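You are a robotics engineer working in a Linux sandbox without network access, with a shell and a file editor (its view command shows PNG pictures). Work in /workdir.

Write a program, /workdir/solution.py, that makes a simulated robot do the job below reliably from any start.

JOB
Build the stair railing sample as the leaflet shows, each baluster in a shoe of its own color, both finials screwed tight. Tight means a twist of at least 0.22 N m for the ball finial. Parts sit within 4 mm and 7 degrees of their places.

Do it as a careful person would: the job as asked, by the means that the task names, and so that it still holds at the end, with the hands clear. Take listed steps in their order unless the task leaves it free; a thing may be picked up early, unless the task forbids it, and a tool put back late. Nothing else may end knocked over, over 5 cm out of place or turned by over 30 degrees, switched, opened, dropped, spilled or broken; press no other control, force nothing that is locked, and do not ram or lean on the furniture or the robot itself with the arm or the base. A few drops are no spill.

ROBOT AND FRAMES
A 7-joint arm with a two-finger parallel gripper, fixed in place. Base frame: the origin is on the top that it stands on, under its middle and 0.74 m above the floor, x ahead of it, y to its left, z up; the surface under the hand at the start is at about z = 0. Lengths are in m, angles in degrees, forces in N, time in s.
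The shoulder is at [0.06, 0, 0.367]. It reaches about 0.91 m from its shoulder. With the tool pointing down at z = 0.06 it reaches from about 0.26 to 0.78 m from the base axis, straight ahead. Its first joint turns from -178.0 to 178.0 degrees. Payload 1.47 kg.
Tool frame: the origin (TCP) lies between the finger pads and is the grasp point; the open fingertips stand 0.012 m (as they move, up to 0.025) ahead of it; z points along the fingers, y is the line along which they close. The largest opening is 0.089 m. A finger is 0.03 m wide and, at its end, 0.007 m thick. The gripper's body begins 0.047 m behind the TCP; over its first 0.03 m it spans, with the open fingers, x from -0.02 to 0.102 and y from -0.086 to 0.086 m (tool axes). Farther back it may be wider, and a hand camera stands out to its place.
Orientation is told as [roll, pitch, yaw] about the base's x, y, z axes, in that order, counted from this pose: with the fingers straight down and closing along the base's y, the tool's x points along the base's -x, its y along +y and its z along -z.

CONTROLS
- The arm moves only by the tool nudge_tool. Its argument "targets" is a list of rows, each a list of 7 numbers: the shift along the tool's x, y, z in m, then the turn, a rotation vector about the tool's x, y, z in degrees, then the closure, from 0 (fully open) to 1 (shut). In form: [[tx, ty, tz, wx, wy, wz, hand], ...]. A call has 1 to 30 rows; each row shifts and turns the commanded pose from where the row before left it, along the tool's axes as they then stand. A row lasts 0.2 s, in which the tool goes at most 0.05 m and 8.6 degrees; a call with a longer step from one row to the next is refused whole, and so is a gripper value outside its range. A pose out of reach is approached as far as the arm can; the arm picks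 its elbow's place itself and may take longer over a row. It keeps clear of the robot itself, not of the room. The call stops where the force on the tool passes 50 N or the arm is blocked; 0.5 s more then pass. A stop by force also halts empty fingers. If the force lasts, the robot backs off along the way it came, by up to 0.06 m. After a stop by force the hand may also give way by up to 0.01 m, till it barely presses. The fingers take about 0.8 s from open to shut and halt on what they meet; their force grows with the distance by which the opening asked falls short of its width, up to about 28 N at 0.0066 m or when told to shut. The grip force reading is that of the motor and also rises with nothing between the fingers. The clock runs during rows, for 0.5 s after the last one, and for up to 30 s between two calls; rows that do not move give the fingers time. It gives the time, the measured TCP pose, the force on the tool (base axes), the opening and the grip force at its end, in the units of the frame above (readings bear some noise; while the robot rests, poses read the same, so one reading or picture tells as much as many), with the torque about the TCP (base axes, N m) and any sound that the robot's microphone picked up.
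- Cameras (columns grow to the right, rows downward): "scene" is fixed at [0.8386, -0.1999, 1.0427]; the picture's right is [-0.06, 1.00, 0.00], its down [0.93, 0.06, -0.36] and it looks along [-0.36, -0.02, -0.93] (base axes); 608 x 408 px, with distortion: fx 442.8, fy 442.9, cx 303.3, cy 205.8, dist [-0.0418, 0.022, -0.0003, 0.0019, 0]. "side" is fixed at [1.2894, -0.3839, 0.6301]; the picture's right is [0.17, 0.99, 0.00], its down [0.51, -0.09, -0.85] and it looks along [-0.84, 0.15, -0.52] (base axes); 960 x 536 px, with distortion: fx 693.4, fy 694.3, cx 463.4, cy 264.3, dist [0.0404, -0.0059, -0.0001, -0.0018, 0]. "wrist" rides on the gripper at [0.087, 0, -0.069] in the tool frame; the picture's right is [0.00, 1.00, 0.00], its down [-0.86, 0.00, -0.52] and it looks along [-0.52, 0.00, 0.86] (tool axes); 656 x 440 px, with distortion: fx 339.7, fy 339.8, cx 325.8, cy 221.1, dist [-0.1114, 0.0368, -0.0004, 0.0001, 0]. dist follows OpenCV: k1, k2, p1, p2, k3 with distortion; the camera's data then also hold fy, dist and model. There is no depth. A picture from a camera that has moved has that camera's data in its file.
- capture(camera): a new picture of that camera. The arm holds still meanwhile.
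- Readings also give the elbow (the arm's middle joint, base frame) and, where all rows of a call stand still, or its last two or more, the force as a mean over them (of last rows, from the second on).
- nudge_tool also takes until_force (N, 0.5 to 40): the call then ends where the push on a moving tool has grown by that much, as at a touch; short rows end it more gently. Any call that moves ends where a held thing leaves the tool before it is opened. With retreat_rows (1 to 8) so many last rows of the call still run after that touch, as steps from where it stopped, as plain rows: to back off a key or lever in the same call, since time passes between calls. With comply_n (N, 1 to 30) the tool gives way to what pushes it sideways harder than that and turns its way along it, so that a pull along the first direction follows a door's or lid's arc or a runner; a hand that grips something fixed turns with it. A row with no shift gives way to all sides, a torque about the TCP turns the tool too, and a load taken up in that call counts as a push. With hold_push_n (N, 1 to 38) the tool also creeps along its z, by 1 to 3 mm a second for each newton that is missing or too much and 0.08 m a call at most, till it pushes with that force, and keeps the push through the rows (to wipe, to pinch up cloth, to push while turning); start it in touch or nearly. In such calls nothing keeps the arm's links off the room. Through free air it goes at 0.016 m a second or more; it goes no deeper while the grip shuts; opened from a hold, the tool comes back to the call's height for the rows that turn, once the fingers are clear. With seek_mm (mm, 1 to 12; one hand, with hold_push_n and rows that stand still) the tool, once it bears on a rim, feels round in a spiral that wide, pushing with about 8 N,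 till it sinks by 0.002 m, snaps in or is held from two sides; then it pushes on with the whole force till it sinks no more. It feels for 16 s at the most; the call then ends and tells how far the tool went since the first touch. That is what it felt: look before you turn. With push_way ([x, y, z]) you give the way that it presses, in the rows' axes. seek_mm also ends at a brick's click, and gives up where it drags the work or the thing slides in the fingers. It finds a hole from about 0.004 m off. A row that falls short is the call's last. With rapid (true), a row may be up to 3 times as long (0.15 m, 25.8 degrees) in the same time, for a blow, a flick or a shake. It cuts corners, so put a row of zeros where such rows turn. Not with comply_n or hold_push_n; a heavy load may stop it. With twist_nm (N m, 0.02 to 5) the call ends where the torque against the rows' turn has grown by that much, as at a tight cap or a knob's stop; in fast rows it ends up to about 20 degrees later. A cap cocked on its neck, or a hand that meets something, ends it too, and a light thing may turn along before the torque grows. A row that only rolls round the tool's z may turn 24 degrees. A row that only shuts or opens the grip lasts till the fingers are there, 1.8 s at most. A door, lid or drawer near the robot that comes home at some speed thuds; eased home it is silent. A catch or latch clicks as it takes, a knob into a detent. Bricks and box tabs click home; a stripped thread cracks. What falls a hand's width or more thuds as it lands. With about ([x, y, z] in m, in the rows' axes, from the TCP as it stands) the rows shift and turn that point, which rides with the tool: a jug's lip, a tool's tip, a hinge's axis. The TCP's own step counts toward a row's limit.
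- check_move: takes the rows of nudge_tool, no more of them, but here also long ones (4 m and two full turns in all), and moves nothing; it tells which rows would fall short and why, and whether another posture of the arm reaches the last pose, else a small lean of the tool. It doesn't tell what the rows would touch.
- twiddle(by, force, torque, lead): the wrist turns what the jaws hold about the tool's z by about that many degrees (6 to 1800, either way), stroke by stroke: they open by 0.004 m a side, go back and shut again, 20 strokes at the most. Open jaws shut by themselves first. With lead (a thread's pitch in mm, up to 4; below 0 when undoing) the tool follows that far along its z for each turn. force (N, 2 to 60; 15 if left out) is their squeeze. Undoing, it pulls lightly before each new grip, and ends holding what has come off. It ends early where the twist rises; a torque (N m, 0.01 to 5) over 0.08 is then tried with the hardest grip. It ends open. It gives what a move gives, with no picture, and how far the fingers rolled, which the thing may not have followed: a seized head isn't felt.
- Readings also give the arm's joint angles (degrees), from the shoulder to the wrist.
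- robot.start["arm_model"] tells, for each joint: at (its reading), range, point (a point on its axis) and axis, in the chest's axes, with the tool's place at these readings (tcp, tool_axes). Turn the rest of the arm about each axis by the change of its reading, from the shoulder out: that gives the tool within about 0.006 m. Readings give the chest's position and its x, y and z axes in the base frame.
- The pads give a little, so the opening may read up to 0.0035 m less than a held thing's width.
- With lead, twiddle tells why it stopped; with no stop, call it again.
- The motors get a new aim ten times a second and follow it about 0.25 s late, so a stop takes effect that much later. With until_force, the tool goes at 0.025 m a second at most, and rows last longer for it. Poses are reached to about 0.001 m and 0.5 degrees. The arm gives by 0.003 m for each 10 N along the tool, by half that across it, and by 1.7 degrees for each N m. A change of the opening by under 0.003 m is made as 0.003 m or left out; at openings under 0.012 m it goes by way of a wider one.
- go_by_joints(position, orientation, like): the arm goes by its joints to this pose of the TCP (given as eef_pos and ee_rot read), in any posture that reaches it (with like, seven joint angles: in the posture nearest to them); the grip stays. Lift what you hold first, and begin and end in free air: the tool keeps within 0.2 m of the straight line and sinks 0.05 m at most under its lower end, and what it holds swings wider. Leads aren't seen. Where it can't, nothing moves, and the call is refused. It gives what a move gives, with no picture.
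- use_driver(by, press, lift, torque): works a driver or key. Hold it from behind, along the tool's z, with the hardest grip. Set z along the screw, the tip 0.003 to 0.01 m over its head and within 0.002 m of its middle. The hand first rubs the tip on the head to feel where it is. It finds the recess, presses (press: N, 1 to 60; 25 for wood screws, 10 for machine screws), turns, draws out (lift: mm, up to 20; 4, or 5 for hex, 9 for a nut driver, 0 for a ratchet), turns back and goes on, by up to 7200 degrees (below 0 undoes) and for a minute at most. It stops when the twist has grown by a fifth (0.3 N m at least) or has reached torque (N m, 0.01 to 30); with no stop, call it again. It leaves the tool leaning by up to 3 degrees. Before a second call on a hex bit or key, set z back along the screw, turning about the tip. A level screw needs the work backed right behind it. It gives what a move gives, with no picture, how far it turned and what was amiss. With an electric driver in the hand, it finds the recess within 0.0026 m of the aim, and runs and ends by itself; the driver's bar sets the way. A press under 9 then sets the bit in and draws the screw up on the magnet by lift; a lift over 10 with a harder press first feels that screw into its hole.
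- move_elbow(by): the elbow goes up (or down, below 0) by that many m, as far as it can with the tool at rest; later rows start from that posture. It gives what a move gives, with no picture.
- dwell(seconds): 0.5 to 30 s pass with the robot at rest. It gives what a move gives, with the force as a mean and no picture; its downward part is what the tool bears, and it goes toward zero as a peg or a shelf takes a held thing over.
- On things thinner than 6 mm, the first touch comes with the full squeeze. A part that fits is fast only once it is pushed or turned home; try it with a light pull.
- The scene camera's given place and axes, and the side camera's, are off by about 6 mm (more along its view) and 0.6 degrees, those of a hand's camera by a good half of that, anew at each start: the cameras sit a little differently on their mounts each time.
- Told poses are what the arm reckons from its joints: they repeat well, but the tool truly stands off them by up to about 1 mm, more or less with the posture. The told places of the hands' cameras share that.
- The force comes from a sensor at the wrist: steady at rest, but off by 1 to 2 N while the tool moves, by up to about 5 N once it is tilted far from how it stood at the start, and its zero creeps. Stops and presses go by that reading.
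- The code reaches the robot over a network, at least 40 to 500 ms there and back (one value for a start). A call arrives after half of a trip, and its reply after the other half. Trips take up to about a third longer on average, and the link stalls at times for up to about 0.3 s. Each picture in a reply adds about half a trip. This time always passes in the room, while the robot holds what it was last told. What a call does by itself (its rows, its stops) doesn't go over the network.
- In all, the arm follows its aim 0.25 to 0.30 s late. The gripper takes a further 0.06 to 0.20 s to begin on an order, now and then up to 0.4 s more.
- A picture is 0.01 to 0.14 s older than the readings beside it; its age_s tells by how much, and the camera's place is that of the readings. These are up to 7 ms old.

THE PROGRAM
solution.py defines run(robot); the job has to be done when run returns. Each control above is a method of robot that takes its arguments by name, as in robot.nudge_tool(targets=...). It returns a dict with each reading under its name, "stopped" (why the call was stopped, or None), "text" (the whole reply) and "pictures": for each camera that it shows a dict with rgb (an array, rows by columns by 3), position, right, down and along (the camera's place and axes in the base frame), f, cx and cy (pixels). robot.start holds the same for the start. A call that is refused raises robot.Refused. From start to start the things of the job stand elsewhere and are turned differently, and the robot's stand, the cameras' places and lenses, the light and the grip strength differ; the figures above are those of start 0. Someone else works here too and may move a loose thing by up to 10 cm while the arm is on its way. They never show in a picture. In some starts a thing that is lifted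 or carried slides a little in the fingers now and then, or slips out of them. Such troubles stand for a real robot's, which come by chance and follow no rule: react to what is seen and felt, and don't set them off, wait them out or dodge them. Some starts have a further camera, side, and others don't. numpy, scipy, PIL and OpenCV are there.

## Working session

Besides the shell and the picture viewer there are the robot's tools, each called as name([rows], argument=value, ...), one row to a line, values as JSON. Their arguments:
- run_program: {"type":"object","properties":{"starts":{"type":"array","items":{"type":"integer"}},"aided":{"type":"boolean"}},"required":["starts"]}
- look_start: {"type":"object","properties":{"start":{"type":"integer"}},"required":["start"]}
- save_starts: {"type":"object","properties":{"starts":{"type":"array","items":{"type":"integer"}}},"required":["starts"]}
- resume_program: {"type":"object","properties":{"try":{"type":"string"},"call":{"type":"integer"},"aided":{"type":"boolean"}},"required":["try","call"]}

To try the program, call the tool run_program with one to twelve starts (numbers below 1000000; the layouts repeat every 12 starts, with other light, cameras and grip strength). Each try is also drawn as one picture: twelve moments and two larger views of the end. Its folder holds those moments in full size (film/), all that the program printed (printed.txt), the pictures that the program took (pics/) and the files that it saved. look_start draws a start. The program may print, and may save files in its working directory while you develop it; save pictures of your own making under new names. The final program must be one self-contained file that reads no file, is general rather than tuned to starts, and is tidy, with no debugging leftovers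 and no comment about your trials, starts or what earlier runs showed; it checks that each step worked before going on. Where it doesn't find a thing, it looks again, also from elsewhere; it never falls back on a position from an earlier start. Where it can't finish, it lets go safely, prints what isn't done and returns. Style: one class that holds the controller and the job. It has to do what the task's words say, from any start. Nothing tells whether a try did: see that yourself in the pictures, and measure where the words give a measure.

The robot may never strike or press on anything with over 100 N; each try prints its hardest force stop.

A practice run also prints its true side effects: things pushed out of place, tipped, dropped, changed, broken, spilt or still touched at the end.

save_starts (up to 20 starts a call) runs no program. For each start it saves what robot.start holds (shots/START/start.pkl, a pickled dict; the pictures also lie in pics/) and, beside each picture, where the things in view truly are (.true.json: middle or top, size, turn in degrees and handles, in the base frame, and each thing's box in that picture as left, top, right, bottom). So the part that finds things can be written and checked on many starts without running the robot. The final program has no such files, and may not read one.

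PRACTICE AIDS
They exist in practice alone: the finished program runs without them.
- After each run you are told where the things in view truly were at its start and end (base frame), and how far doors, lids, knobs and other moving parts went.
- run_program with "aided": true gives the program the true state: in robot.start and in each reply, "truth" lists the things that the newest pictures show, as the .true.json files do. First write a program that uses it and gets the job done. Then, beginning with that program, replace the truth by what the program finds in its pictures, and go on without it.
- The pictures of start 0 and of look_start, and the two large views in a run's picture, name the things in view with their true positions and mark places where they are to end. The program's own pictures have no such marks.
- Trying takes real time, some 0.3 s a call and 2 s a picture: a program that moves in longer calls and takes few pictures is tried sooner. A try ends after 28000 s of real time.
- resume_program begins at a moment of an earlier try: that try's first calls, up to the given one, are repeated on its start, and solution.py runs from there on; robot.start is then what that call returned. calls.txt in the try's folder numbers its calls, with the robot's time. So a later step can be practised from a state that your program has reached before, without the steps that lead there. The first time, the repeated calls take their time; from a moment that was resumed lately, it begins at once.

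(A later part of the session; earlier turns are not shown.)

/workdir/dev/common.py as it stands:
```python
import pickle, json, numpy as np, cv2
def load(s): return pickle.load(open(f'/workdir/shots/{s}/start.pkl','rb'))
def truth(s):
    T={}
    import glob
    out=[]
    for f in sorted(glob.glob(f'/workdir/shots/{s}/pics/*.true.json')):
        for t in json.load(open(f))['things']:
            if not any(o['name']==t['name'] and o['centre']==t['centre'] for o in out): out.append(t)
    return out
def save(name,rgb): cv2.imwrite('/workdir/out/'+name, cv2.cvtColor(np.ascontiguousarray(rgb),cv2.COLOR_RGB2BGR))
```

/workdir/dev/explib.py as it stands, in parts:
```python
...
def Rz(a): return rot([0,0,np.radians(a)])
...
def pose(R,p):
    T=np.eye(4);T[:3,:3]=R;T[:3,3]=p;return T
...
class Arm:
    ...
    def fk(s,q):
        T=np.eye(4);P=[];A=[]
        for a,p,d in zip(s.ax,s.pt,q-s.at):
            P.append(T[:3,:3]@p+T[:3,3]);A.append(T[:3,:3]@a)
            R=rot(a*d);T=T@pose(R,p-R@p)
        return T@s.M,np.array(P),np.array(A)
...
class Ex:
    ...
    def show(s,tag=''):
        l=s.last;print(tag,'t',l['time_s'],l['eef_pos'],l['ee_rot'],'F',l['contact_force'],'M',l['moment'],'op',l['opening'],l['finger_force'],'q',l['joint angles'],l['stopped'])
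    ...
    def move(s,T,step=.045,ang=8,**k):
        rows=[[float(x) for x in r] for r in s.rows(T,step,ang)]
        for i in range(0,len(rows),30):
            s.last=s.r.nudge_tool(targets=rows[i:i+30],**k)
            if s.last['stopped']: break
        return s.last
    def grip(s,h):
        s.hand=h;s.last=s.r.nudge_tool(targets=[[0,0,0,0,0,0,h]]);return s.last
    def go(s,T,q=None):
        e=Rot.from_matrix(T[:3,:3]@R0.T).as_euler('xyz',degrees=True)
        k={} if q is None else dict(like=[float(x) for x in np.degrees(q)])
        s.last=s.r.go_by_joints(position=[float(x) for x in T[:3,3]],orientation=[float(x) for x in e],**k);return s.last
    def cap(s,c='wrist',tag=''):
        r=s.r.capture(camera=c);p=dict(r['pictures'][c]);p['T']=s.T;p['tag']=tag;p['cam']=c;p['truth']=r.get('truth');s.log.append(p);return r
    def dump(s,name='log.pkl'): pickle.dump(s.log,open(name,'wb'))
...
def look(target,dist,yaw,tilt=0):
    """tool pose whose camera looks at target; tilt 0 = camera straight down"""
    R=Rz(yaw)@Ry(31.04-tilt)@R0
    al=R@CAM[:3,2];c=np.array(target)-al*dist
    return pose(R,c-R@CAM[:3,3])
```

run_program(starts=[0], aided=true)

```text
start 0: the program ran to its end; ended at 25 s after 19 calls; force stops 0; side effects: none; picture: runs/002_start0/film.png
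truly, at the start (base frame, m): black baluster shoe middle [0.394, 0.029, 0.01], turned -143.0 degrees; black twisted baluster middle [0.573, -0.509, 0.018], turned 144.0 degrees; gold baluster shoe middle [0.244, -0.059, 0.01], turned 163.0 degrees; gold knuckle baluster middle [0.615, -0.54, 0.018], turned 144.0 degrees; silver baluster shoe middle [0.315, 0.054, 0.01], turned -40.0 degrees; silver twisted baluster middle [0.658, -0.57, 0.018], turned 144.0 degrees; copper baluster shoe middle [0.381, -0.059, 0.01], turned -144.0 degrees; copper knuckle baluster middle [0.531, -0.479, 0.018], turned 144.0 degrees; oak handrail middle [0.572, -0.232, 0.014], turned -52.0 degrees; ball finial middle [0.403, -0.16, 0.018], turned 27.0 degrees; ball finial middle [0.14, -0.349, 0.018], turned -165.0 degrees; stair tread middle [0.356, -0.272, 0.098], turned 131.0 degrees
truly, at the end (base frame, m): black baluster shoe middle [0.394, 0.029, 0.01], turned -143.0 degrees; black twisted baluster middle [0.573, -0.509, 0.018], turned 144.0 degrees; gold baluster shoe middle [0.244, -0.059, 0.01], turned 163.0 degrees; gold knuckle baluster middle [0.615, -0.54, 0.018], turned 144.0 degrees; silver baluster shoe middle [0.315, 0.054, 0.01], turned -40.0 degrees; silver twisted baluster middle [0.658, -0.57, 0.018], turned 144.0 degrees; copper baluster shoe middle [0.381, -0.059, 0.01], turned -144.0 degrees; copper knuckle baluster middle [0.531, -0.479, 0.018], turned 144.0 degrees; oak handrail middle [0.572, -0.232, 0.014], turned -52.0 degrees; ball finial middle [0.403, -0.16, 0.018], turned 27.0 degrees; ball finial middle [0.14, -0.349, 0.018], turned -165.0 degrees; stair tread middle [0.356, -0.272, 0.098], turned 131.0 degrees
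/workdir/runs/002_start0 ['Refused', 'start']
<class 'list'> [{'name': 'black baluster shoe', 'centre': [0.394, 0.029, 0.01], 'size': [0.03, 0.03, 0.02], 'yaw': -143.0, 'tilt': 0, 'foot_top_z': [0.0, 0.02]}, {'name': 'black twisted baluster', 'centre': [0.573, -0.509, 0.018], 'size': [0.017, 0.017, 0.156], 'yaw': 144.0, 'tilt': 90, 'foot_top_z': [0.01, 0.027]
time_s: 0.9
eef_pos: [0.4509, -0.1034, 0.391]
ee_rot: [0.0, 0.0, 0.0]
contact_force: [0.0, 0.0, 0.0]
moment: [0.01, 0.0, 0.0]
opening: 0.0887
finger_force: 0.0
joint angles: [-100.2, -46.4, 61.7, 118.4, 39.6, 88.5, 130.5]
elbow: [0.14, 0.1839, 0.587]
joints allow a turn about the tool's z of: [60.0, -330.0]
chest position: [0.0001, 0.0001, 0.3667]
chest axes: [[1.0, 0.0, 0.0], [0.0, 1.0, 0.0], [0.0, 0.0, 1.0]] ['stopped', 'text', 'time_s', 'eef_pos', 'ee_rot', 'contact_force', 'moment', 'opening', 'finger_force', 'joint angles', 'elbow', "joints allow a turn about the tool's z of", 'chest position', 'chest axes', 'truth', 'pictures'] []
taken ['stopped', 'text', 'taken', 'truth', 'pictures']
tread41 t 3.4 [0.3512, -0.2762, 0.2883] [0.2, 21.0, 41.1] F [0.1, 0.3, -0.3] M [-0.05, 0.03, 0.01] op 0.0887 0.2 q [-51.4, -6.5, 17.7, 131.2, -20.7, 62.4, 115.8] None
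4.44500994682312
tread-139 t 7.9 [0.3609, -0.2678, 0.2886] [-0.1, 20.8, -139.1] F [0.0, -0.2, 0.5] M [0.03, 0.02, 0.01] op 0.0887 0.0 q [42.3, -76.3, -72.7, 131.6, -53.5, 78.6, -45.3] None
9.38388991355896
tread131 t 10.7 [0.3594, -0.2767, 0.2885] [-0.1, 21.2, 130.8] F [0.8, 1.2, 0.9] M [-0.12, 0.15, -0.07] op 0.0887 0.2 q [-22.9, -23.1, -20.1, 152.4, -20.4, 29.6, 22.2] None
6.061936140060425
treadfront t 13.3 [0.4677, -0.1741, 0.2047] [-0.1, -19.0, -138.7] F [-0.1, 0.6, -0.2] M [-0.09, 0.0, 0.03] op 0.0887 0.1 q [-29.1, 12.6, 13.5, 122.4, -22.2, 58.1, -43.0] None
5.243082284927368
shoe t 17.6 [0.3868, -0.1082, 0.1186] [0.1, 11.0, 150.2] F [0.6, 0.4, 0.3] M [-0.04, 0.09, -0.02] op 0.0887 0.0 q [-21.0, 1.9, -0.6, 162.9, -20.7, 4.7, 28.7] None
2.632477045059204
finial t 20.0 [0.4021, -0.1602, 0.0949] [0.1, 0.8, -153.0] F [0.1, -0.2, 0.0] M [0.04, 0.01, 0.0] op 0.0887 0.1 q [-75.0, 19.5, 44.0, 146.6, -35.2, 22.5, -26.7] None
3.3485283851623535
black t 22.4 [0.3837, 0.0294, 0.0694] [0.2, 1.0, 179.8] F [0.3, 0.3, 0.1] M [-0.03, 0.04, -0.01] op 0.0887 0.1 q [-20.7, 14.1, 19.3, 157.1, -29.6, 9.8, 27.3] None
3.898869037628174
refused bal it found no way there; nothing moved
```

```bash
cd /workdir; ls -R runs | head -50; cat runs/002_start0/calls.txt | cut -c1-200 | head -8; cd dev; python3 -c "
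from common import *
L=pickle.load(open('../runs/002_start0/log.pkl','rb'))
ims=[l['rgb'] for l in L[1:]]
save('a.png',np.vstack([np.hstack(ims[:3]),np.hstack(ims[3:6])]))
"
```

```text
runs:
002_start0

runs/002_start0:
calls.txt
film
film.png
log.pkl
pics
printed.txt
solution.py

runs/002_start0/film:
00_0s.png
01_0s.png
02_8s.png
03_8s.png
04_13s.png
05_13s.png
06_20s.png
07_20s.png
08_25s.png
09_25s.png
10_25s.png
11_25s.png

runs/002_start0/pics:
000_scene.json
000_scene.png
000_side.json
000_side.png
000_wrist.json
000_wrist.png
002_wrist.json
002_wrist.png
004_wrist.json
004_wrist.png
007_wrist.json
007_wrist.png
009_wrist.json
009_wrist.png
012_wrist.json
012_wrist.png
015_wrist.json
015_wrist.png
018_wrist.json
018_wrist.png
020_wrist.json
020_wrist.png
1 0.9 s nudge_tool
2 1.1 s capture
3 3.4 s go_by_joints
4 3.7 s capture
5 7.9 s go_by_joints
6 8.2 s capture
7 10.7 s go_by_joints
8 10.9 s capture
```

View /workdir/out/a.png

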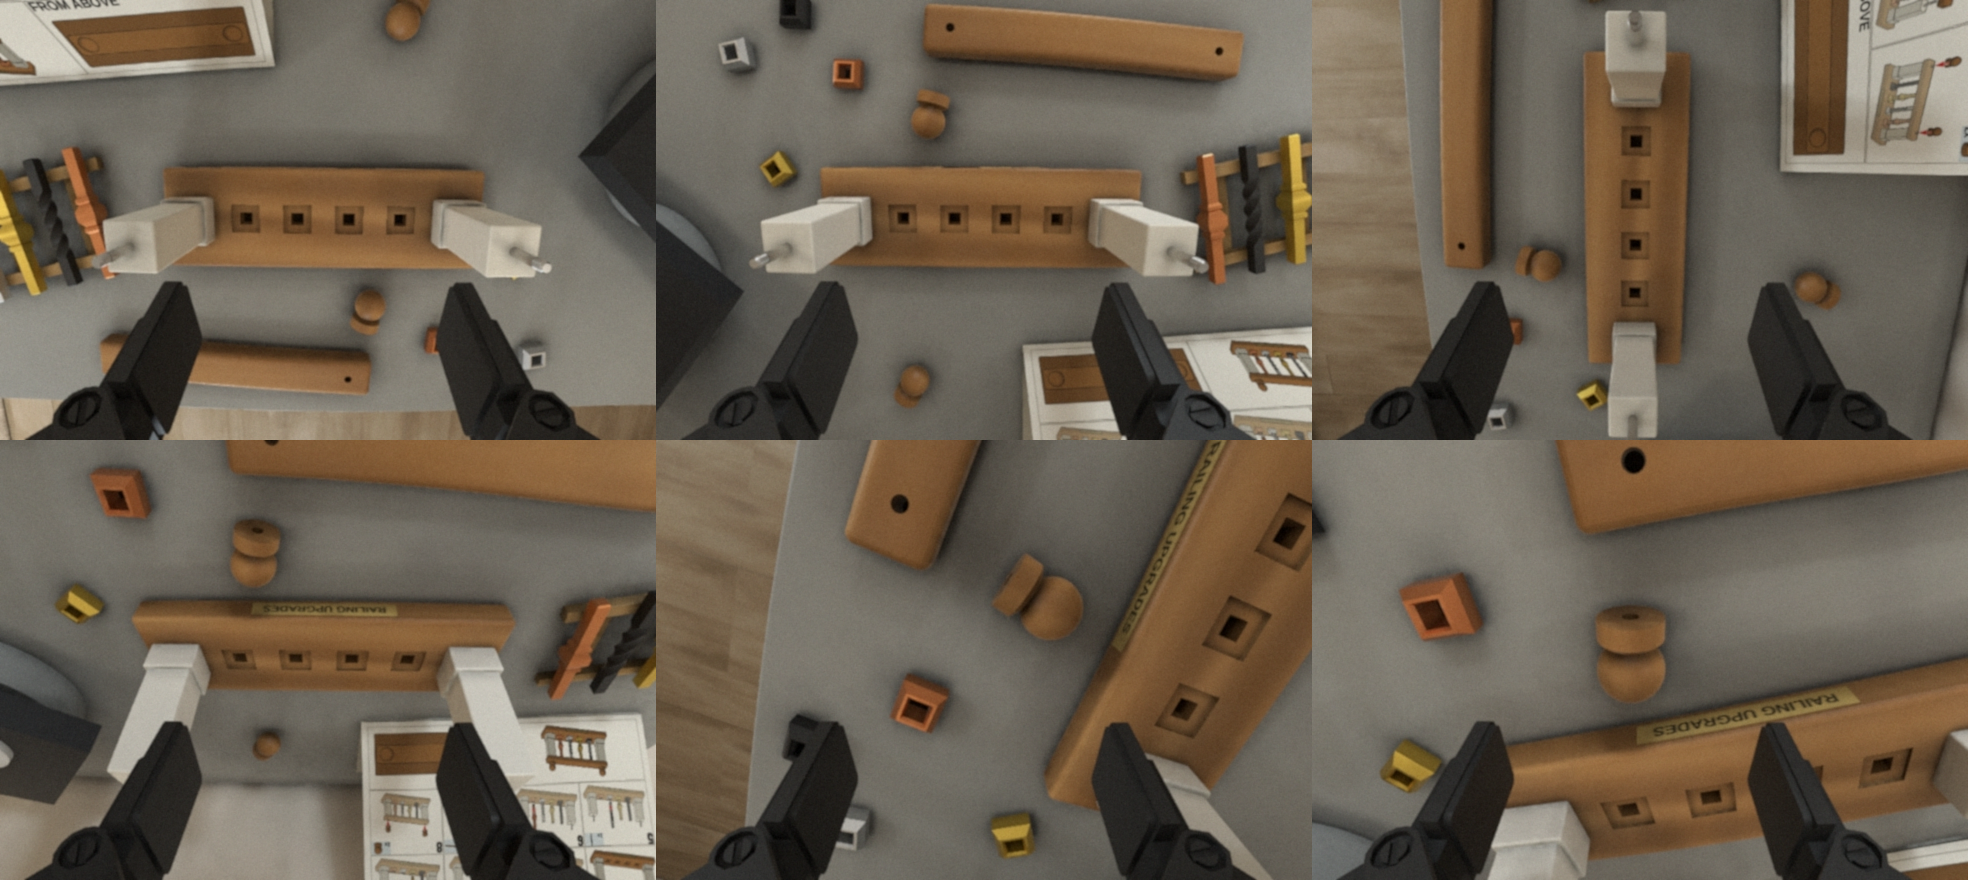

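```bash
cd /workdir; cat > solution.py <<'E'
import sys,os,time
sys.path.insert(0,'/workdir/dev')
from explib import *
def run(robot):
    e=Ex(robot)
    c=robot.start['pictures']['side']; print({k:v for k,v in c.items() if k!='rgb'})
    def at(T,tag,cam='wrist'):
        try: e.go(T)
        except robot.Refused as x: print('refused',tag,x); return
        e.show(tag); r=e.cap(cam,tag)
    p=c['position']+c['along']*.42
    z=c['down']; 
    x=c['right']; R=np.array([x,np.cross(z,x),z]).T
    at(pose(R,p+z*.09),'xz','side')
    e.grip(1);e.show();e.cap('side','xz closed'); e.cap('wrist','closed')
    x=c['along']; R=np.array([x,np.cross(z,x),z]).T
    at(pose(R,p+z*.09),'yz closed','side')
    for h in (.85,.66,.45,.2,0):
        e.grip(h);e.show(str(h));e.cap('side','yz %g'%h); e.cap('wrist','op %g'%h)
    e.dump()
E
```

```text
(no output)
```

run_program(starts=[10])

```text
start 10: the program ran to its end; ended at 23 s after 22 calls; force stops 0; side effects: none; picture: runs/003_start10/film.png
truly, at the start (base frame, m): black baluster shoe middle [0.296, -0.251, 0.01], turned -6.0 degrees; black twisted baluster middle [-0.139, -0.448, 0.018], turned 12.0 degrees; gold baluster shoe middle [0.375, -0.049, 0.01], turned -101.0 degrees; gold knuckle baluster middle [-0.19, -0.459, 0.018], turned 12.0 degrees; silver baluster shoe middle [0.288, 0.078, 0.01], turned -78.0 degrees; silver twisted baluster middle [-0.241, -0.47, 0.018], turned 12.0 degrees; copper baluster shoe middle [0.379, -0.14, 0.01], turned -27.0 degrees; copper knuckle baluster middle [-0.089, -0.437, 0.018], turned 12.0 degrees; oak handrail middle [0.163, -0.291, 0.014], turned 51.0 degrees; ball finial middle [0.182, 0.061, 0.018], turned -90.0 degrees; ball finial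 middle [0.367, 0.055, 0.018], turned -147.0 degrees; stair tread middle [0.082, -0.181, 0.098], turned 49.0 degrees
truly, at the end (base frame, m): black baluster shoe middle [0.296, -0.251, 0.01], turned -6.0 degrees; black twisted baluster middle [-0.139, -0.448, 0.018], turned 12.0 degrees; gold baluster shoe middle [0.375, -0.049, 0.01], turned -101.0 degrees; gold knuckle baluster middle [-0.19, -0.459, 0.018], turned 12.0 degrees; silver baluster shoe middle [0.288, 0.078, 0.01], turned -78.0 degrees; silver twisted baluster middle [-0.241, -0.47, 0.018], turned 12.0 degrees; copper baluster shoe middle [0.379, -0.14, 0.01], turned -27.0 degrees; copper knuckle baluster middle [-0.089, -0.437, 0.018], turned 12.0 degrees; oak handrail middle [0.163, -0.291, 0.014], turned 51.0 degrees; ball finial middle [0.182, 0.061, 0.018], turned -90.0 degrees; ball finial middle [0.367, 0.055, 0.018], turned -147.0 degrees
{'position': array([ 0.8426, -0.0053,  0.8275]), 'right': array([-0.3613,  0.9325,  0.    ]), 'down': array([ 0.6559,  0.2541, -0.7108]), 'along': array([-0.6628, -0.2568, -0.7034]), 'f': 606.1, 'cx': 463.4, 'cy': 264.3, 'fy': 606.9, 'dist': array([ 0.0404, -0.0059, -0.0001, -0.0018,  0.    ]), 'model': 'radial', 'age_s': 0.021}
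xz t 4.7 [0.6233, -0.0901, 0.4681] [44.4, 0.1, -68.9] F [0.5, 0.3, 0.2] M [-0.04, 0.07, 0.0] op 0.0887 0.0 q [81.8, -59.3, -70.8, 114.8, -55.8, 48.0, -87.8] None
 t 6.8 [0.6229, -0.0901, 0.4682] [44.7, -0.1, -69.0] F [0.5, -0.1, -0.1] M [0.01, 0.03, 0.03] op 0.0 16.4 q [81.5, -59.3, -70.8, 115.2, -56.1, 47.5, -87.7] None
yz closed t 12.5 [0.6236, -0.0902, 0.4684] [-0.2, -44.5, 21.3] F [0.4, 0.2, 0.3] M [-0.04, 0.08, -0.01] op 0.0 16.4 q [-25.3, -6.4, 9.1, 116.3, 42.7, 40.1, 116.8] None
0.85 t 14.2 [0.6235, -0.09, 0.4685] [0.3, -44.8, 21.1] F [0.1, 0.0, 0.1] M [-0.01, 0.03, 0.0] op 0.0127 0.1 q [-25.2, -6.4, 9.0, 116.3, 43.4, 40.2, 116.3] None
0.66 t 16.2 [0.6235, -0.09, 0.4686] [0.3, -44.8, 21.1] F [0.4, 0.0, 0.1] M [-0.01, 0.05, 0.01] op 0.03 0.0 q [-25.2, -6.4, 9.0, 116.3, 43.4, 40.2, 116.3] None
0.45 t 18.1 [0.6235, -0.09, 0.4685] [0.3, -44.8, 21.1] F [0.2, 0.0, 0.1] M [-0.01, 0.03, 0.01] op 0.0488 0.1 q [-25.2, -6.4, 9.0, 116.3, 43.4, 40.2, 116.3] None
0.2 t 20.2 [0.6235, -0.09, 0.4685] [0.2, -44.8, 21.1] F [0.3, 0.0, 0.2] M [-0.01, 0.05, 0.01] op 0.0709 0.1 q [-25.2, -6.4, 9.0, 116.3, 43.4, 40.2, 116.3] None
0 t 22.0 [0.6235, -0.09, 0.4685] [0.2, -44.8, 21.1] F [0.2, -0.1, 0.1] M [0.0, 0.03, 0.02] op 0.0887 0.1 q [-25.2, -6.4, 9.0, 116.3, 43.4, 40.2, 116.3] None
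```

```bash
cd /workdir/dev; cat >> common.py <<'E'
def proj(c,P):
    P=np.atleast_2d(P)-c['position']; R=np.array([c['right'],c['down'],c['along']]); X=P@R.T
    x=X[:,0]/X[:,2];y=X[:,1]/X[:,2];k1,k2,p1,p2,k3=c['dist'];r2=x*x+y*y;d=1+k1*r2+k2*r2*r2
    return np.c_[c['f']*(x*d+2*p1*x*y+p2*(r2+2*x*x))+c['cx'],c['fy']*(y*d+p1*(r2+2*y*y)+2*p2*x*y)+c['cy']]
def rect(c,O,ex,ey,w,h,res,grid=0):
    """image of plane O+u*ex+v*ey, u in w=(a,b), v in h=(a,b)"""
    u=np.arange(w[0],w[1],res);v=np.arange(h[0],h[1],res);U,V=np.meshgrid(u,v)
    P=np.array(O)+U.reshape(-1,1)*ex+V.reshape(-1,1)*ey
    uv=proj(c,P).reshape(len(v),len(u),2).astype(np.float32)
    im=cv2.remap(c['rgb'],uv[...,0],uv[...,1],cv2.INTER_CUBIC)
    if grid:
        o=im.copy()
        for k in range(int(np.ceil(w[0]/grid)),int(w[1]/grid)+1):
            x=int(round((k*grid-w[0])/res));cv2.line(o,(x,0),(x,len(v)),(255,0,0) if k==0 else (0,255,255),1)
        for k in range(int(np.ceil(h[0]/grid)),int(h[1]/grid)+1):
            y=int(round((k*grid-h[0])/res));cv2.line(o,(0,y),(len(u),y),(255,0,0) if k==0 else (0,255,255),1)
        im=cv2.addWeighted(im,.7,o,.3,0)
        for k in range(int(np.ceil(w[0]/grid)),int(w[1]/grid)+1):
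            if k%2==0: cv2.putText(im,'%g'%round(k*grid*1000,1),(int((k*grid-w[0])/res)-8,10),0,.35,(255,255,0),1)
        for k in range(int(np.ceil(h[0]/grid)),int(h[1]/grid)+1):
            if k%2==0: cv2.putText(im,'%g'%round(k*grid*1000,1),(0,int((k*grid-h[0])/res)+4),0,.35,(255,255,0),1)
    return im
def gam(im,g=.6): return (255*(im/255.)**g).astype(np.uint8)
E
python3 -c "
from common import *
L=pickle.load(open('../runs/003_start10/log.pkl','rb'))
D={l['tag']:l for l in L}
ims=[]
for t,a in (('xz',0),('xz closed',0),('yz 0.66',1),('yz 0',1)):
    c=D[t];T=c['T'];c['rgb']=gam(c['rgb']);ims.append(rect(c,T[:3,3],T[:3,a],T[:3,2],(-.1,.14) if a==0 else (-.1,.1),(-.28,.05),.00045,.01))
save('a.png',np.hstack(ims))
"
```

```text
(no output)
```

View /workdir/out/a.png

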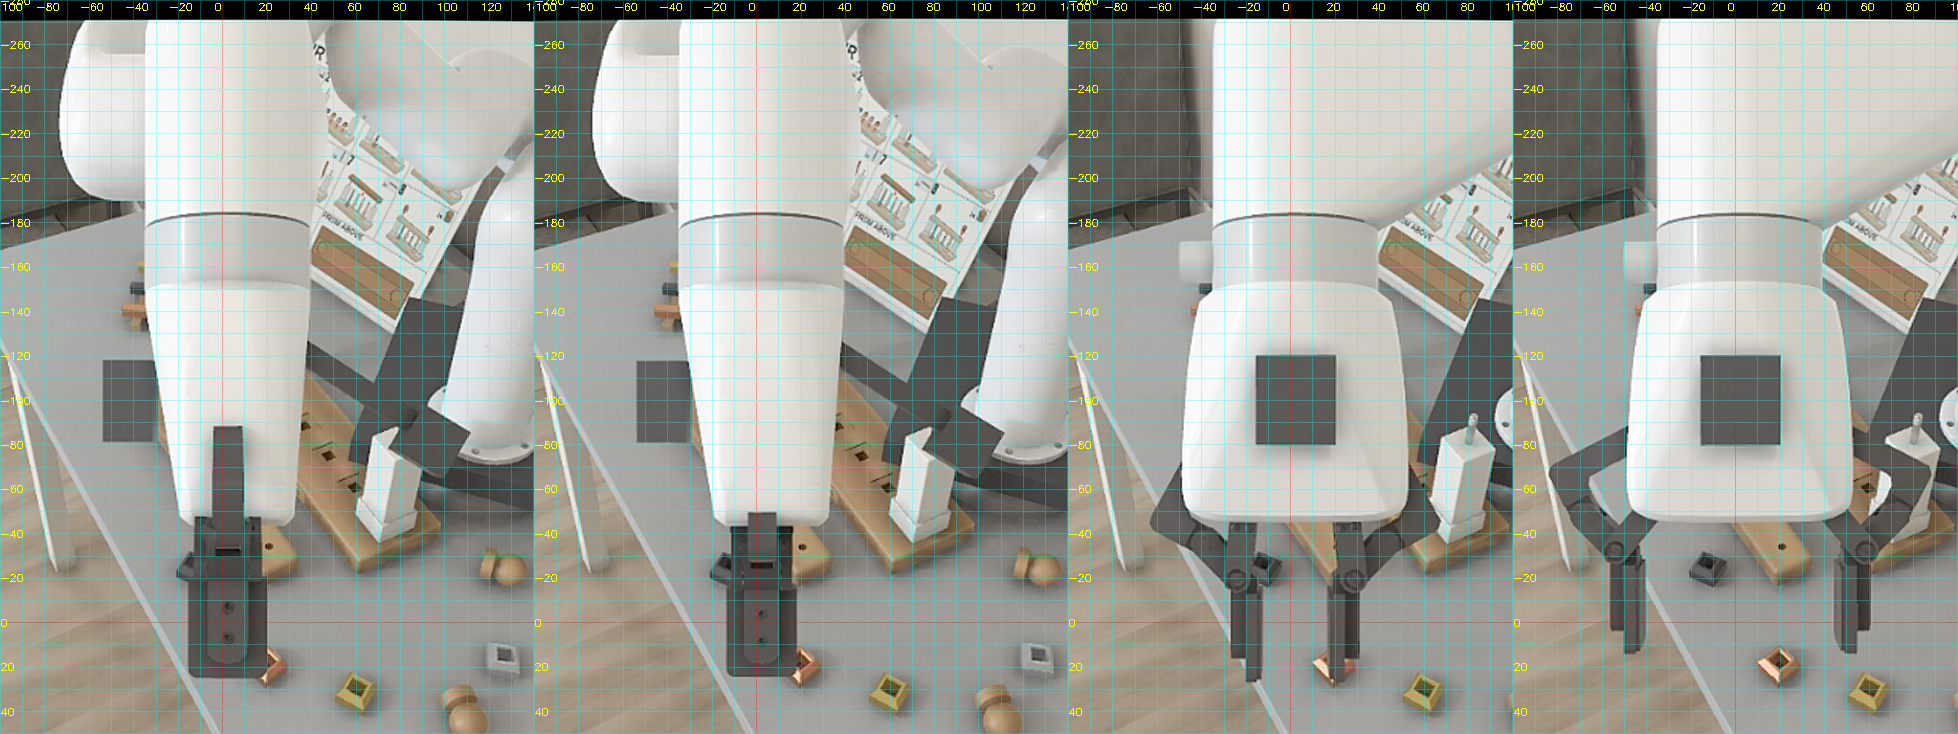

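```bash
cd /workdir; cat > solution.py <<'E'
import sys,os,time
sys.path.insert(0,'/workdir/dev')
from explib import *
def run(robot):
    e=Ex(robot)
    def at(T,tag,cam='wrist',lin=False):
        try: e.move(T) if lin else e.go(T,e.q)
        except robot.Refused as x: print('refused',tag,x); return
        e.show(tag); r=e.cap(cam,tag)
    def up(z=.3):
        T=e.T;T[2,3]=z;e.move(T)
    c=np.array([.457,-.174,.03]);u=Rz(137)@[1,0,0];v=Rz(137)@[0,1,0]
    at(look(c,.33,47,10),'t0')
    at(look(c,.33,137,10),'t1')
    at(look(c,.33,-133,10),'t2')
    at(look(c,.33,-133,40),'t3')
    at(look(c,.13,-133,20),'t4',lin=True)
    at(look(c,.15,-133,50),'t5',lin=True)
    up(.3)
    at(look(c+u*.143+[0,0,.13],.17,-133,65),'post',lin=True)
    at(look(c+u*.143+[0,0,.03],.21,-133,62),'post2',lin=True)
    up(.3)
    at(look([.373,.099,.01],.3,-139,25),'s0')
    at(look([.373,.099,.01],.135,-139,10),'s1',lin=True)
    at(look([.373,.099,.01],.14,-139,45),'s2',lin=True)
    at(look([.373,.099,.01],.16,-139,72),'s3',lin=True)
    up(.3)
    at(look([.198,.203,.018],.3,179,25),'f0')
    at(look([.198,.203,.018],.14,179,10),'f1',lin=True)
    up(.35)
    at(look([.64,-.42,.018],.3,0,35),'b0')
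    at(look([.64,-.42,.018],.16,0,20),'b1',lin=True)
    at(look([.72,-.43,.018],.16,0,50),'b2',lin=True)
    e.dump()
E
```

```text
(no output)
```

run_program(starts=[2])

```text
start 2: the program ran to its end; ended at 45 s after 38 calls; force stops 0; side effects: none; picture: runs/004_start2/film.png
truly, at the start (base frame, m): black baluster shoe middle [0.299, 0.154, 0.01], turned -21.0 degrees; black twisted baluster middle [0.671, -0.425, 0.018], turned 175.0 degrees; gold baluster shoe middle [0.373, 0.099, 0.01], turned -49.0 degrees; gold knuckle baluster middle [0.723, -0.429, 0.018], turned 175.0 degrees; silver baluster shoe middle [0.334, 0.017, 0.01], turned -114.0 degrees; silver twisted baluster middle [0.775, -0.433, 0.018], turned 175.0 degrees; copper baluster shoe middle [0.249, 0.087, 0.01], turned 72.0 degrees; copper knuckle baluster middle [0.62, -0.421, 0.018], turned 175.0 degrees; oak handrail middle [0.551, -0.017, 0.014], turned -57.0 degrees; ball finial middle [0.198, 0.203, 0.018], turned 89.0 degrees; ball finial middle [0.236, -0.116, 0.018], turned 75.0 degrees; stair tread middle [0.457, -0.174, 0.098], turned 137.0 degrees
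truly, at the end (base frame, m): black baluster shoe middle [0.299, 0.154, 0.01], turned -21.0 degrees; black twisted baluster middle [0.671, -0.425, 0.018], turned 175.0 degrees; gold baluster shoe middle [0.373, 0.099, 0.01], turned -49.0 degrees; gold knuckle baluster middle [0.723, -0.429, 0.018], turned 175.0 degrees; silver baluster shoe middle [0.334, 0.017, 0.01], turned -114.0 degrees; silver twisted baluster middle [0.775, -0.433, 0.018], turned 175.0 degrees; copper baluster shoe middle [0.249, 0.087, 0.01], turned 72.0 degrees; copper knuckle baluster middle [0.62, -0.421, 0.018], turned 175.0 degrees; oak handrail middle [0.551, -0.017, 0.014], turned -57.0 degrees; ball finial middle [0.198, 0.203, 0.018], turned 89.0 degrees; ball finial middle [0.236, -0.116, 0.018], turned 75.0 degrees; baluster rest middle [0.697, -0.427, 0.006], turned 175.0 degrees; railing leaflet middle [0.459, -0.574, 0.133], turned 142.0 degrees; stair tread middle [0.457, -0.174, 0.098], turned 137.0 degrees
24.9, 172.8] F [0.2, -0.2, 0.4] M [0.03, 0.05, 0.01] op 0.0888 0.1 q [38.0, -43.9, -54.4, 140.5, -50.4, 50.2, 20.5] the arm was blocked (forearm on something outside); the commanded pose is now the measured one
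t3 t 9.9 [0.5357, -0.0892, 0.2278] [0.0, -8.9, -132.9] F [-0.1, 0.1, -0.1] M [-0.01, -0.02, 0.01] op 0.0888 0.0 q [-16.1, 13.4, 8.9, 116.8, -11.3, 55.7, -47.6] None
t4 t 11.8 [0.4383, -0.195, 0.0686] [0.1, 11.0, -132.9] F [-0.1, -0.3, 0.2] M [0.02, -0.02, 0.0] op 0.0888 0.1 q [-45.1, 24.2, 15.1, 139.0, 17.2, 15.9, -95.0] None
t5 t 13.4 [0.4631, -0.1668, 0.0889] [-0.2, -18.9, -133.3] F [-0.3, 0.4, 0.0] M [-0.04, -0.04, 0.03] op 0.0888 0.0 q [-2.5, 26.2, -13.9, 127.4, -17.4, 37.5, -47.4] None
post t 17.0 [0.3818, -0.0456, 0.2231] [-0.1, -34.2, -132.9] F [-0.6, 0.5, 0.3] M [-0.04, -0.09, 0.06] op 0.0888 0.0 q [9.3, 1.8, -2.9, 134.4, -22.4, 72.4, -28.4] None
post2 t 18.3 [0.4052, -0.021, 0.1451] [-0.1, -31.1, -132.9] F [-0.6, 0.3, 0.0] M [-0.04, -0.07, 0.05] op 0.0888 0.1 q [9.6, 14.1, -2.1, 133.2, -21.7, 59.6, -24.0] None
s0 t 21.9 [0.4088, 0.13, 0.2039] [0.1, 5.8, -138.9] F [-0.1, -0.1, 0.3] M [0.01, -0.01, 0.0] op 0.0888 0.0 q [-14.8, -12.0, 35.7, 151.5, 16.1, 33.8, -33.6] None
s1 t 24.4 [0.3483, 0.0785, 0.0471] [-0.2, 21.2, -139.0] F [0.1, -0.2, 0.4] M [0.02, 0.01, 0.02] op 0.0888 0.0 q [14.4, 18.0, 2.4, 152.8, 141.4, 12.9, -165.2] None
s2 t 26.3 [0.3722, 0.097, 0.0636] [0.1, -13.6, -139.4] F [0.0, 0.4, 0.1] M [-0.06, 0.0, 0.01] op 0.0888 0.0 q [-13.9, 51.4, 47.9, 117.8, 127.6, -52.7, -151.6] None
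s3 t 28.0 [0.4037, 0.126, 0.0639] [-0.1, -41.1, -138.7] F [-0.9, 0.7, -0.4] M [-0.1, -0.06, 0.1] op 0.0888 0.1 q [4.6, 80.1, 44.1, 70.7, 132.7, -91.8, -164.8] None
f0 t 32.0 [0.2453, 0.2021, 0.2118] [-0.1, 6.1, 178.9] F [-0.2, 0.1, 0.4] M [-0.02, -0.01, 0.0] op 0.0888 0.1 q [-43.5, 10.6, 103.9, 140.3, 156.2, -41.7, -100.8] None
f1 t 34.0 [0.1692, 0.2035, 0.0668] [0.2, 20.2, 179.2] F [-0.1, 0.0, 0.3] M [0.01, -0.01, 0.01] op 0.0888 0.1 q [52.4, 30.7, 44.7, 165.4, 82.7, -41.6, 14.2] None
b0 t 41.4 [0.5595, -0.4202, 0.2013] [0.0, -4.1, 0.2] F [0.0, 0.1, 0.1] M [-0.02, 0.0, 0.0] op 0.0888 0.1 q [-4.9, 56.3, -57.1, 77.6, 51.5, 69.5, 113.6] None
b1 t 43.1 [0.623, -0.42, 0.1217] [0.0, 6.1, -0.2] F [-0.4, 0.0, -0.3] M [-0.01, -0.06, -0.01] op 0.0888 0.1 q [-28.2, 84.1, -50.2, 19.5, 46.2, 87.8, 137.3] None
b2 t 44.9 [0.7027, -0.4299, 0.0855] [0.0, -18.7, 0.1] F [-0.2, -0.5, 0.3] M [0.05, 0.0, 0.02] op 0.0888 0.1 q [-22.8, 81.0, -40.7, 39.1, 60.0, 58.0, 123.7] None
```

```bash
cd /workdir/dev; head -3 ../runs/004_start2/printed.txt; python3 -c "
from common import *
L=pickle.load(open('../runs/004_start2/log.pkl','rb'))
D={l['tag']:l for l in L}
ims=[gam(D[t]['rgb'],.8) for t in ('t4','t5','post','post2','s1','s3','f1','b1','b2')]
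save('a.png',np.vstack([np.hstack(ims[i:i+3]) for i in (0,3,6)]))
"
```

```text
t0 t 1.4 [0.4557, -0.1746, 0.2587] [0.0, 21.1, 47.0] F [-0.5, 0.4, -0.3] M [-0.07, -0.05, 0.04] op 0.0888 0.1 q [-20.4, 5.0, 5.6, 122.7, -21.2, 64.3, 129.5] None
t1 t 3.9 [0.4574, -0.1743, 0.2593] [0.0, 21.1, 137.4] F [0.0, -0.1, 0.3] M [0.02, 0.01, 0.01] op 0.0888 0.1 q [24.1, -16.6, -47.0, 147.0, -40.0, 29.9, 51.4] None
t2 t 7.5 [0.4595, -0.1796, 0.3611] [5.8, 24.9, 172.8] F [0.2, -0.2, 0.4] M [0.03, 0.05, 0.01] op 0.0888 0.1 q [38.0, -43.9, -54.4, 140.5, -50.4, 50.2, 20.5] the arm was blocked (forearm on something outside); the commanded pose is now the measured one
```

View /workdir/out/a.png

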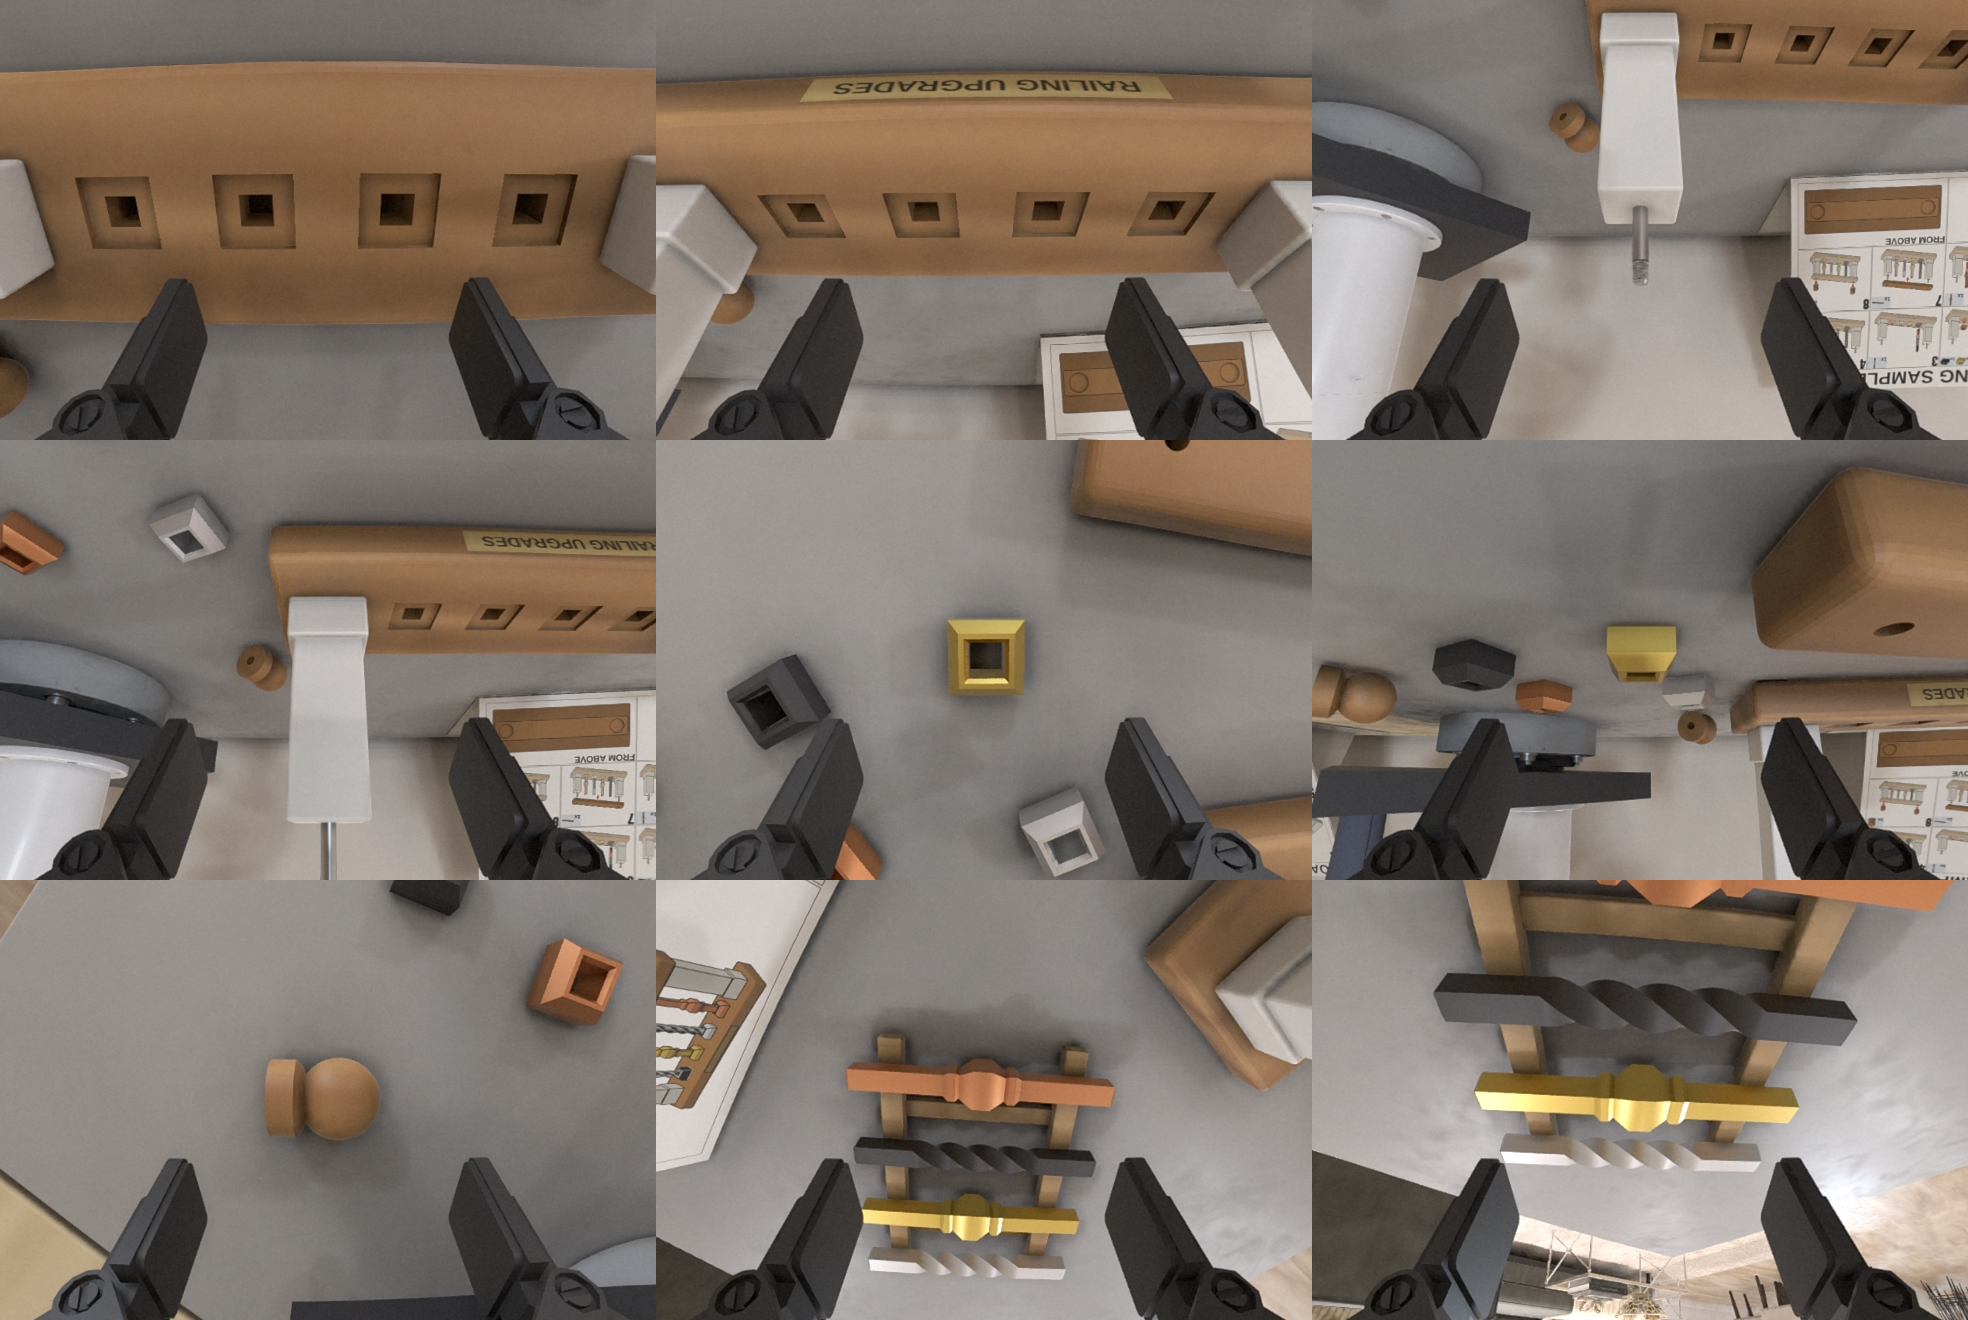

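```bash
cd /workdir/dev; cat > m1.py <<'E'
from common import *
from explib import *
L=pickle.load(open('../runs/004_start2/log.pkl','rb'))
D={l['tag']:l for l in L}
for l in L: l['rgb']=gam(l['rgb'],.8)
c=np.array([.457,-.174,0]);u=Rz(137)@[1,0,0];v=Rz(137)@[0,1,0];z=np.array([0,0,1.])
r1=[rect(D['t4'],c+z*.03,u,-v,(-.13,.13),(-.07,.07),.00028,.005)]
a=rect(D['post2'],c+u*.14,u,-z,(-.05,.05),(-.2,0.0),.0004,.005)
b=rect(D['post'],c+u*.14,u,-z,(-.05,.05),(-.2,0.0),.0004,.005)
f=rect(D['f1'],[.198,.203,.018],Rz(89)@[1,0,0],Rz(89)@[0,-1,0],(-.035,.035),(-.035,.035),.00014,.002)
r1=np.hstack([r1[0][:500],a[:500],b[:500],f[:500]])
s=np.array([.373,.099,0]);su=Rz(-49)@[1,0,0];sv=Rz(-49)@[0,1,0]
s1=rect(D['s1'],s+z*.02,su,-sv,(-.025,.025),(-.025,.025),.0001,.002)
s3=rect(D['s3'],s+sv*.015,su,-z,(-.025,.025),(-.04,.01),.0001,.002)
b1=rect(D['b1'],[.697,-.427,.018],Rz(175)@[0,1,0],Rz(175)@[1,0,0],(-.09,.09),(.01,.11),.0002,.005)
r2=np.hstack([s1[:500],s3[:500],b1[:500]])
W=max(r1.shape[1],r2.shape[1])
save('a.png',np.vstack([np.pad(r,((0,0),(0,W-r.shape[1]),(0,0))) for r in (r1,r2)]))
A=Arm(load(0)['arm_model']); print(A.fk(np.radians([38.0, -43.9, -54.4, 140.5, -50.4, 50.2, 20.5]))[1].round(3))
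E
python3 m1.py
```

```text
[[ 0.06   0.     0.367]
 [ 0.06   0.     0.367]
 [-0.1   -0.125  0.578]
 [-0.056 -0.145  0.599]
 [ 0.292 -0.159  0.557]
 [ 0.292 -0.159  0.557]
 [ 0.399 -0.156  0.497]]
```

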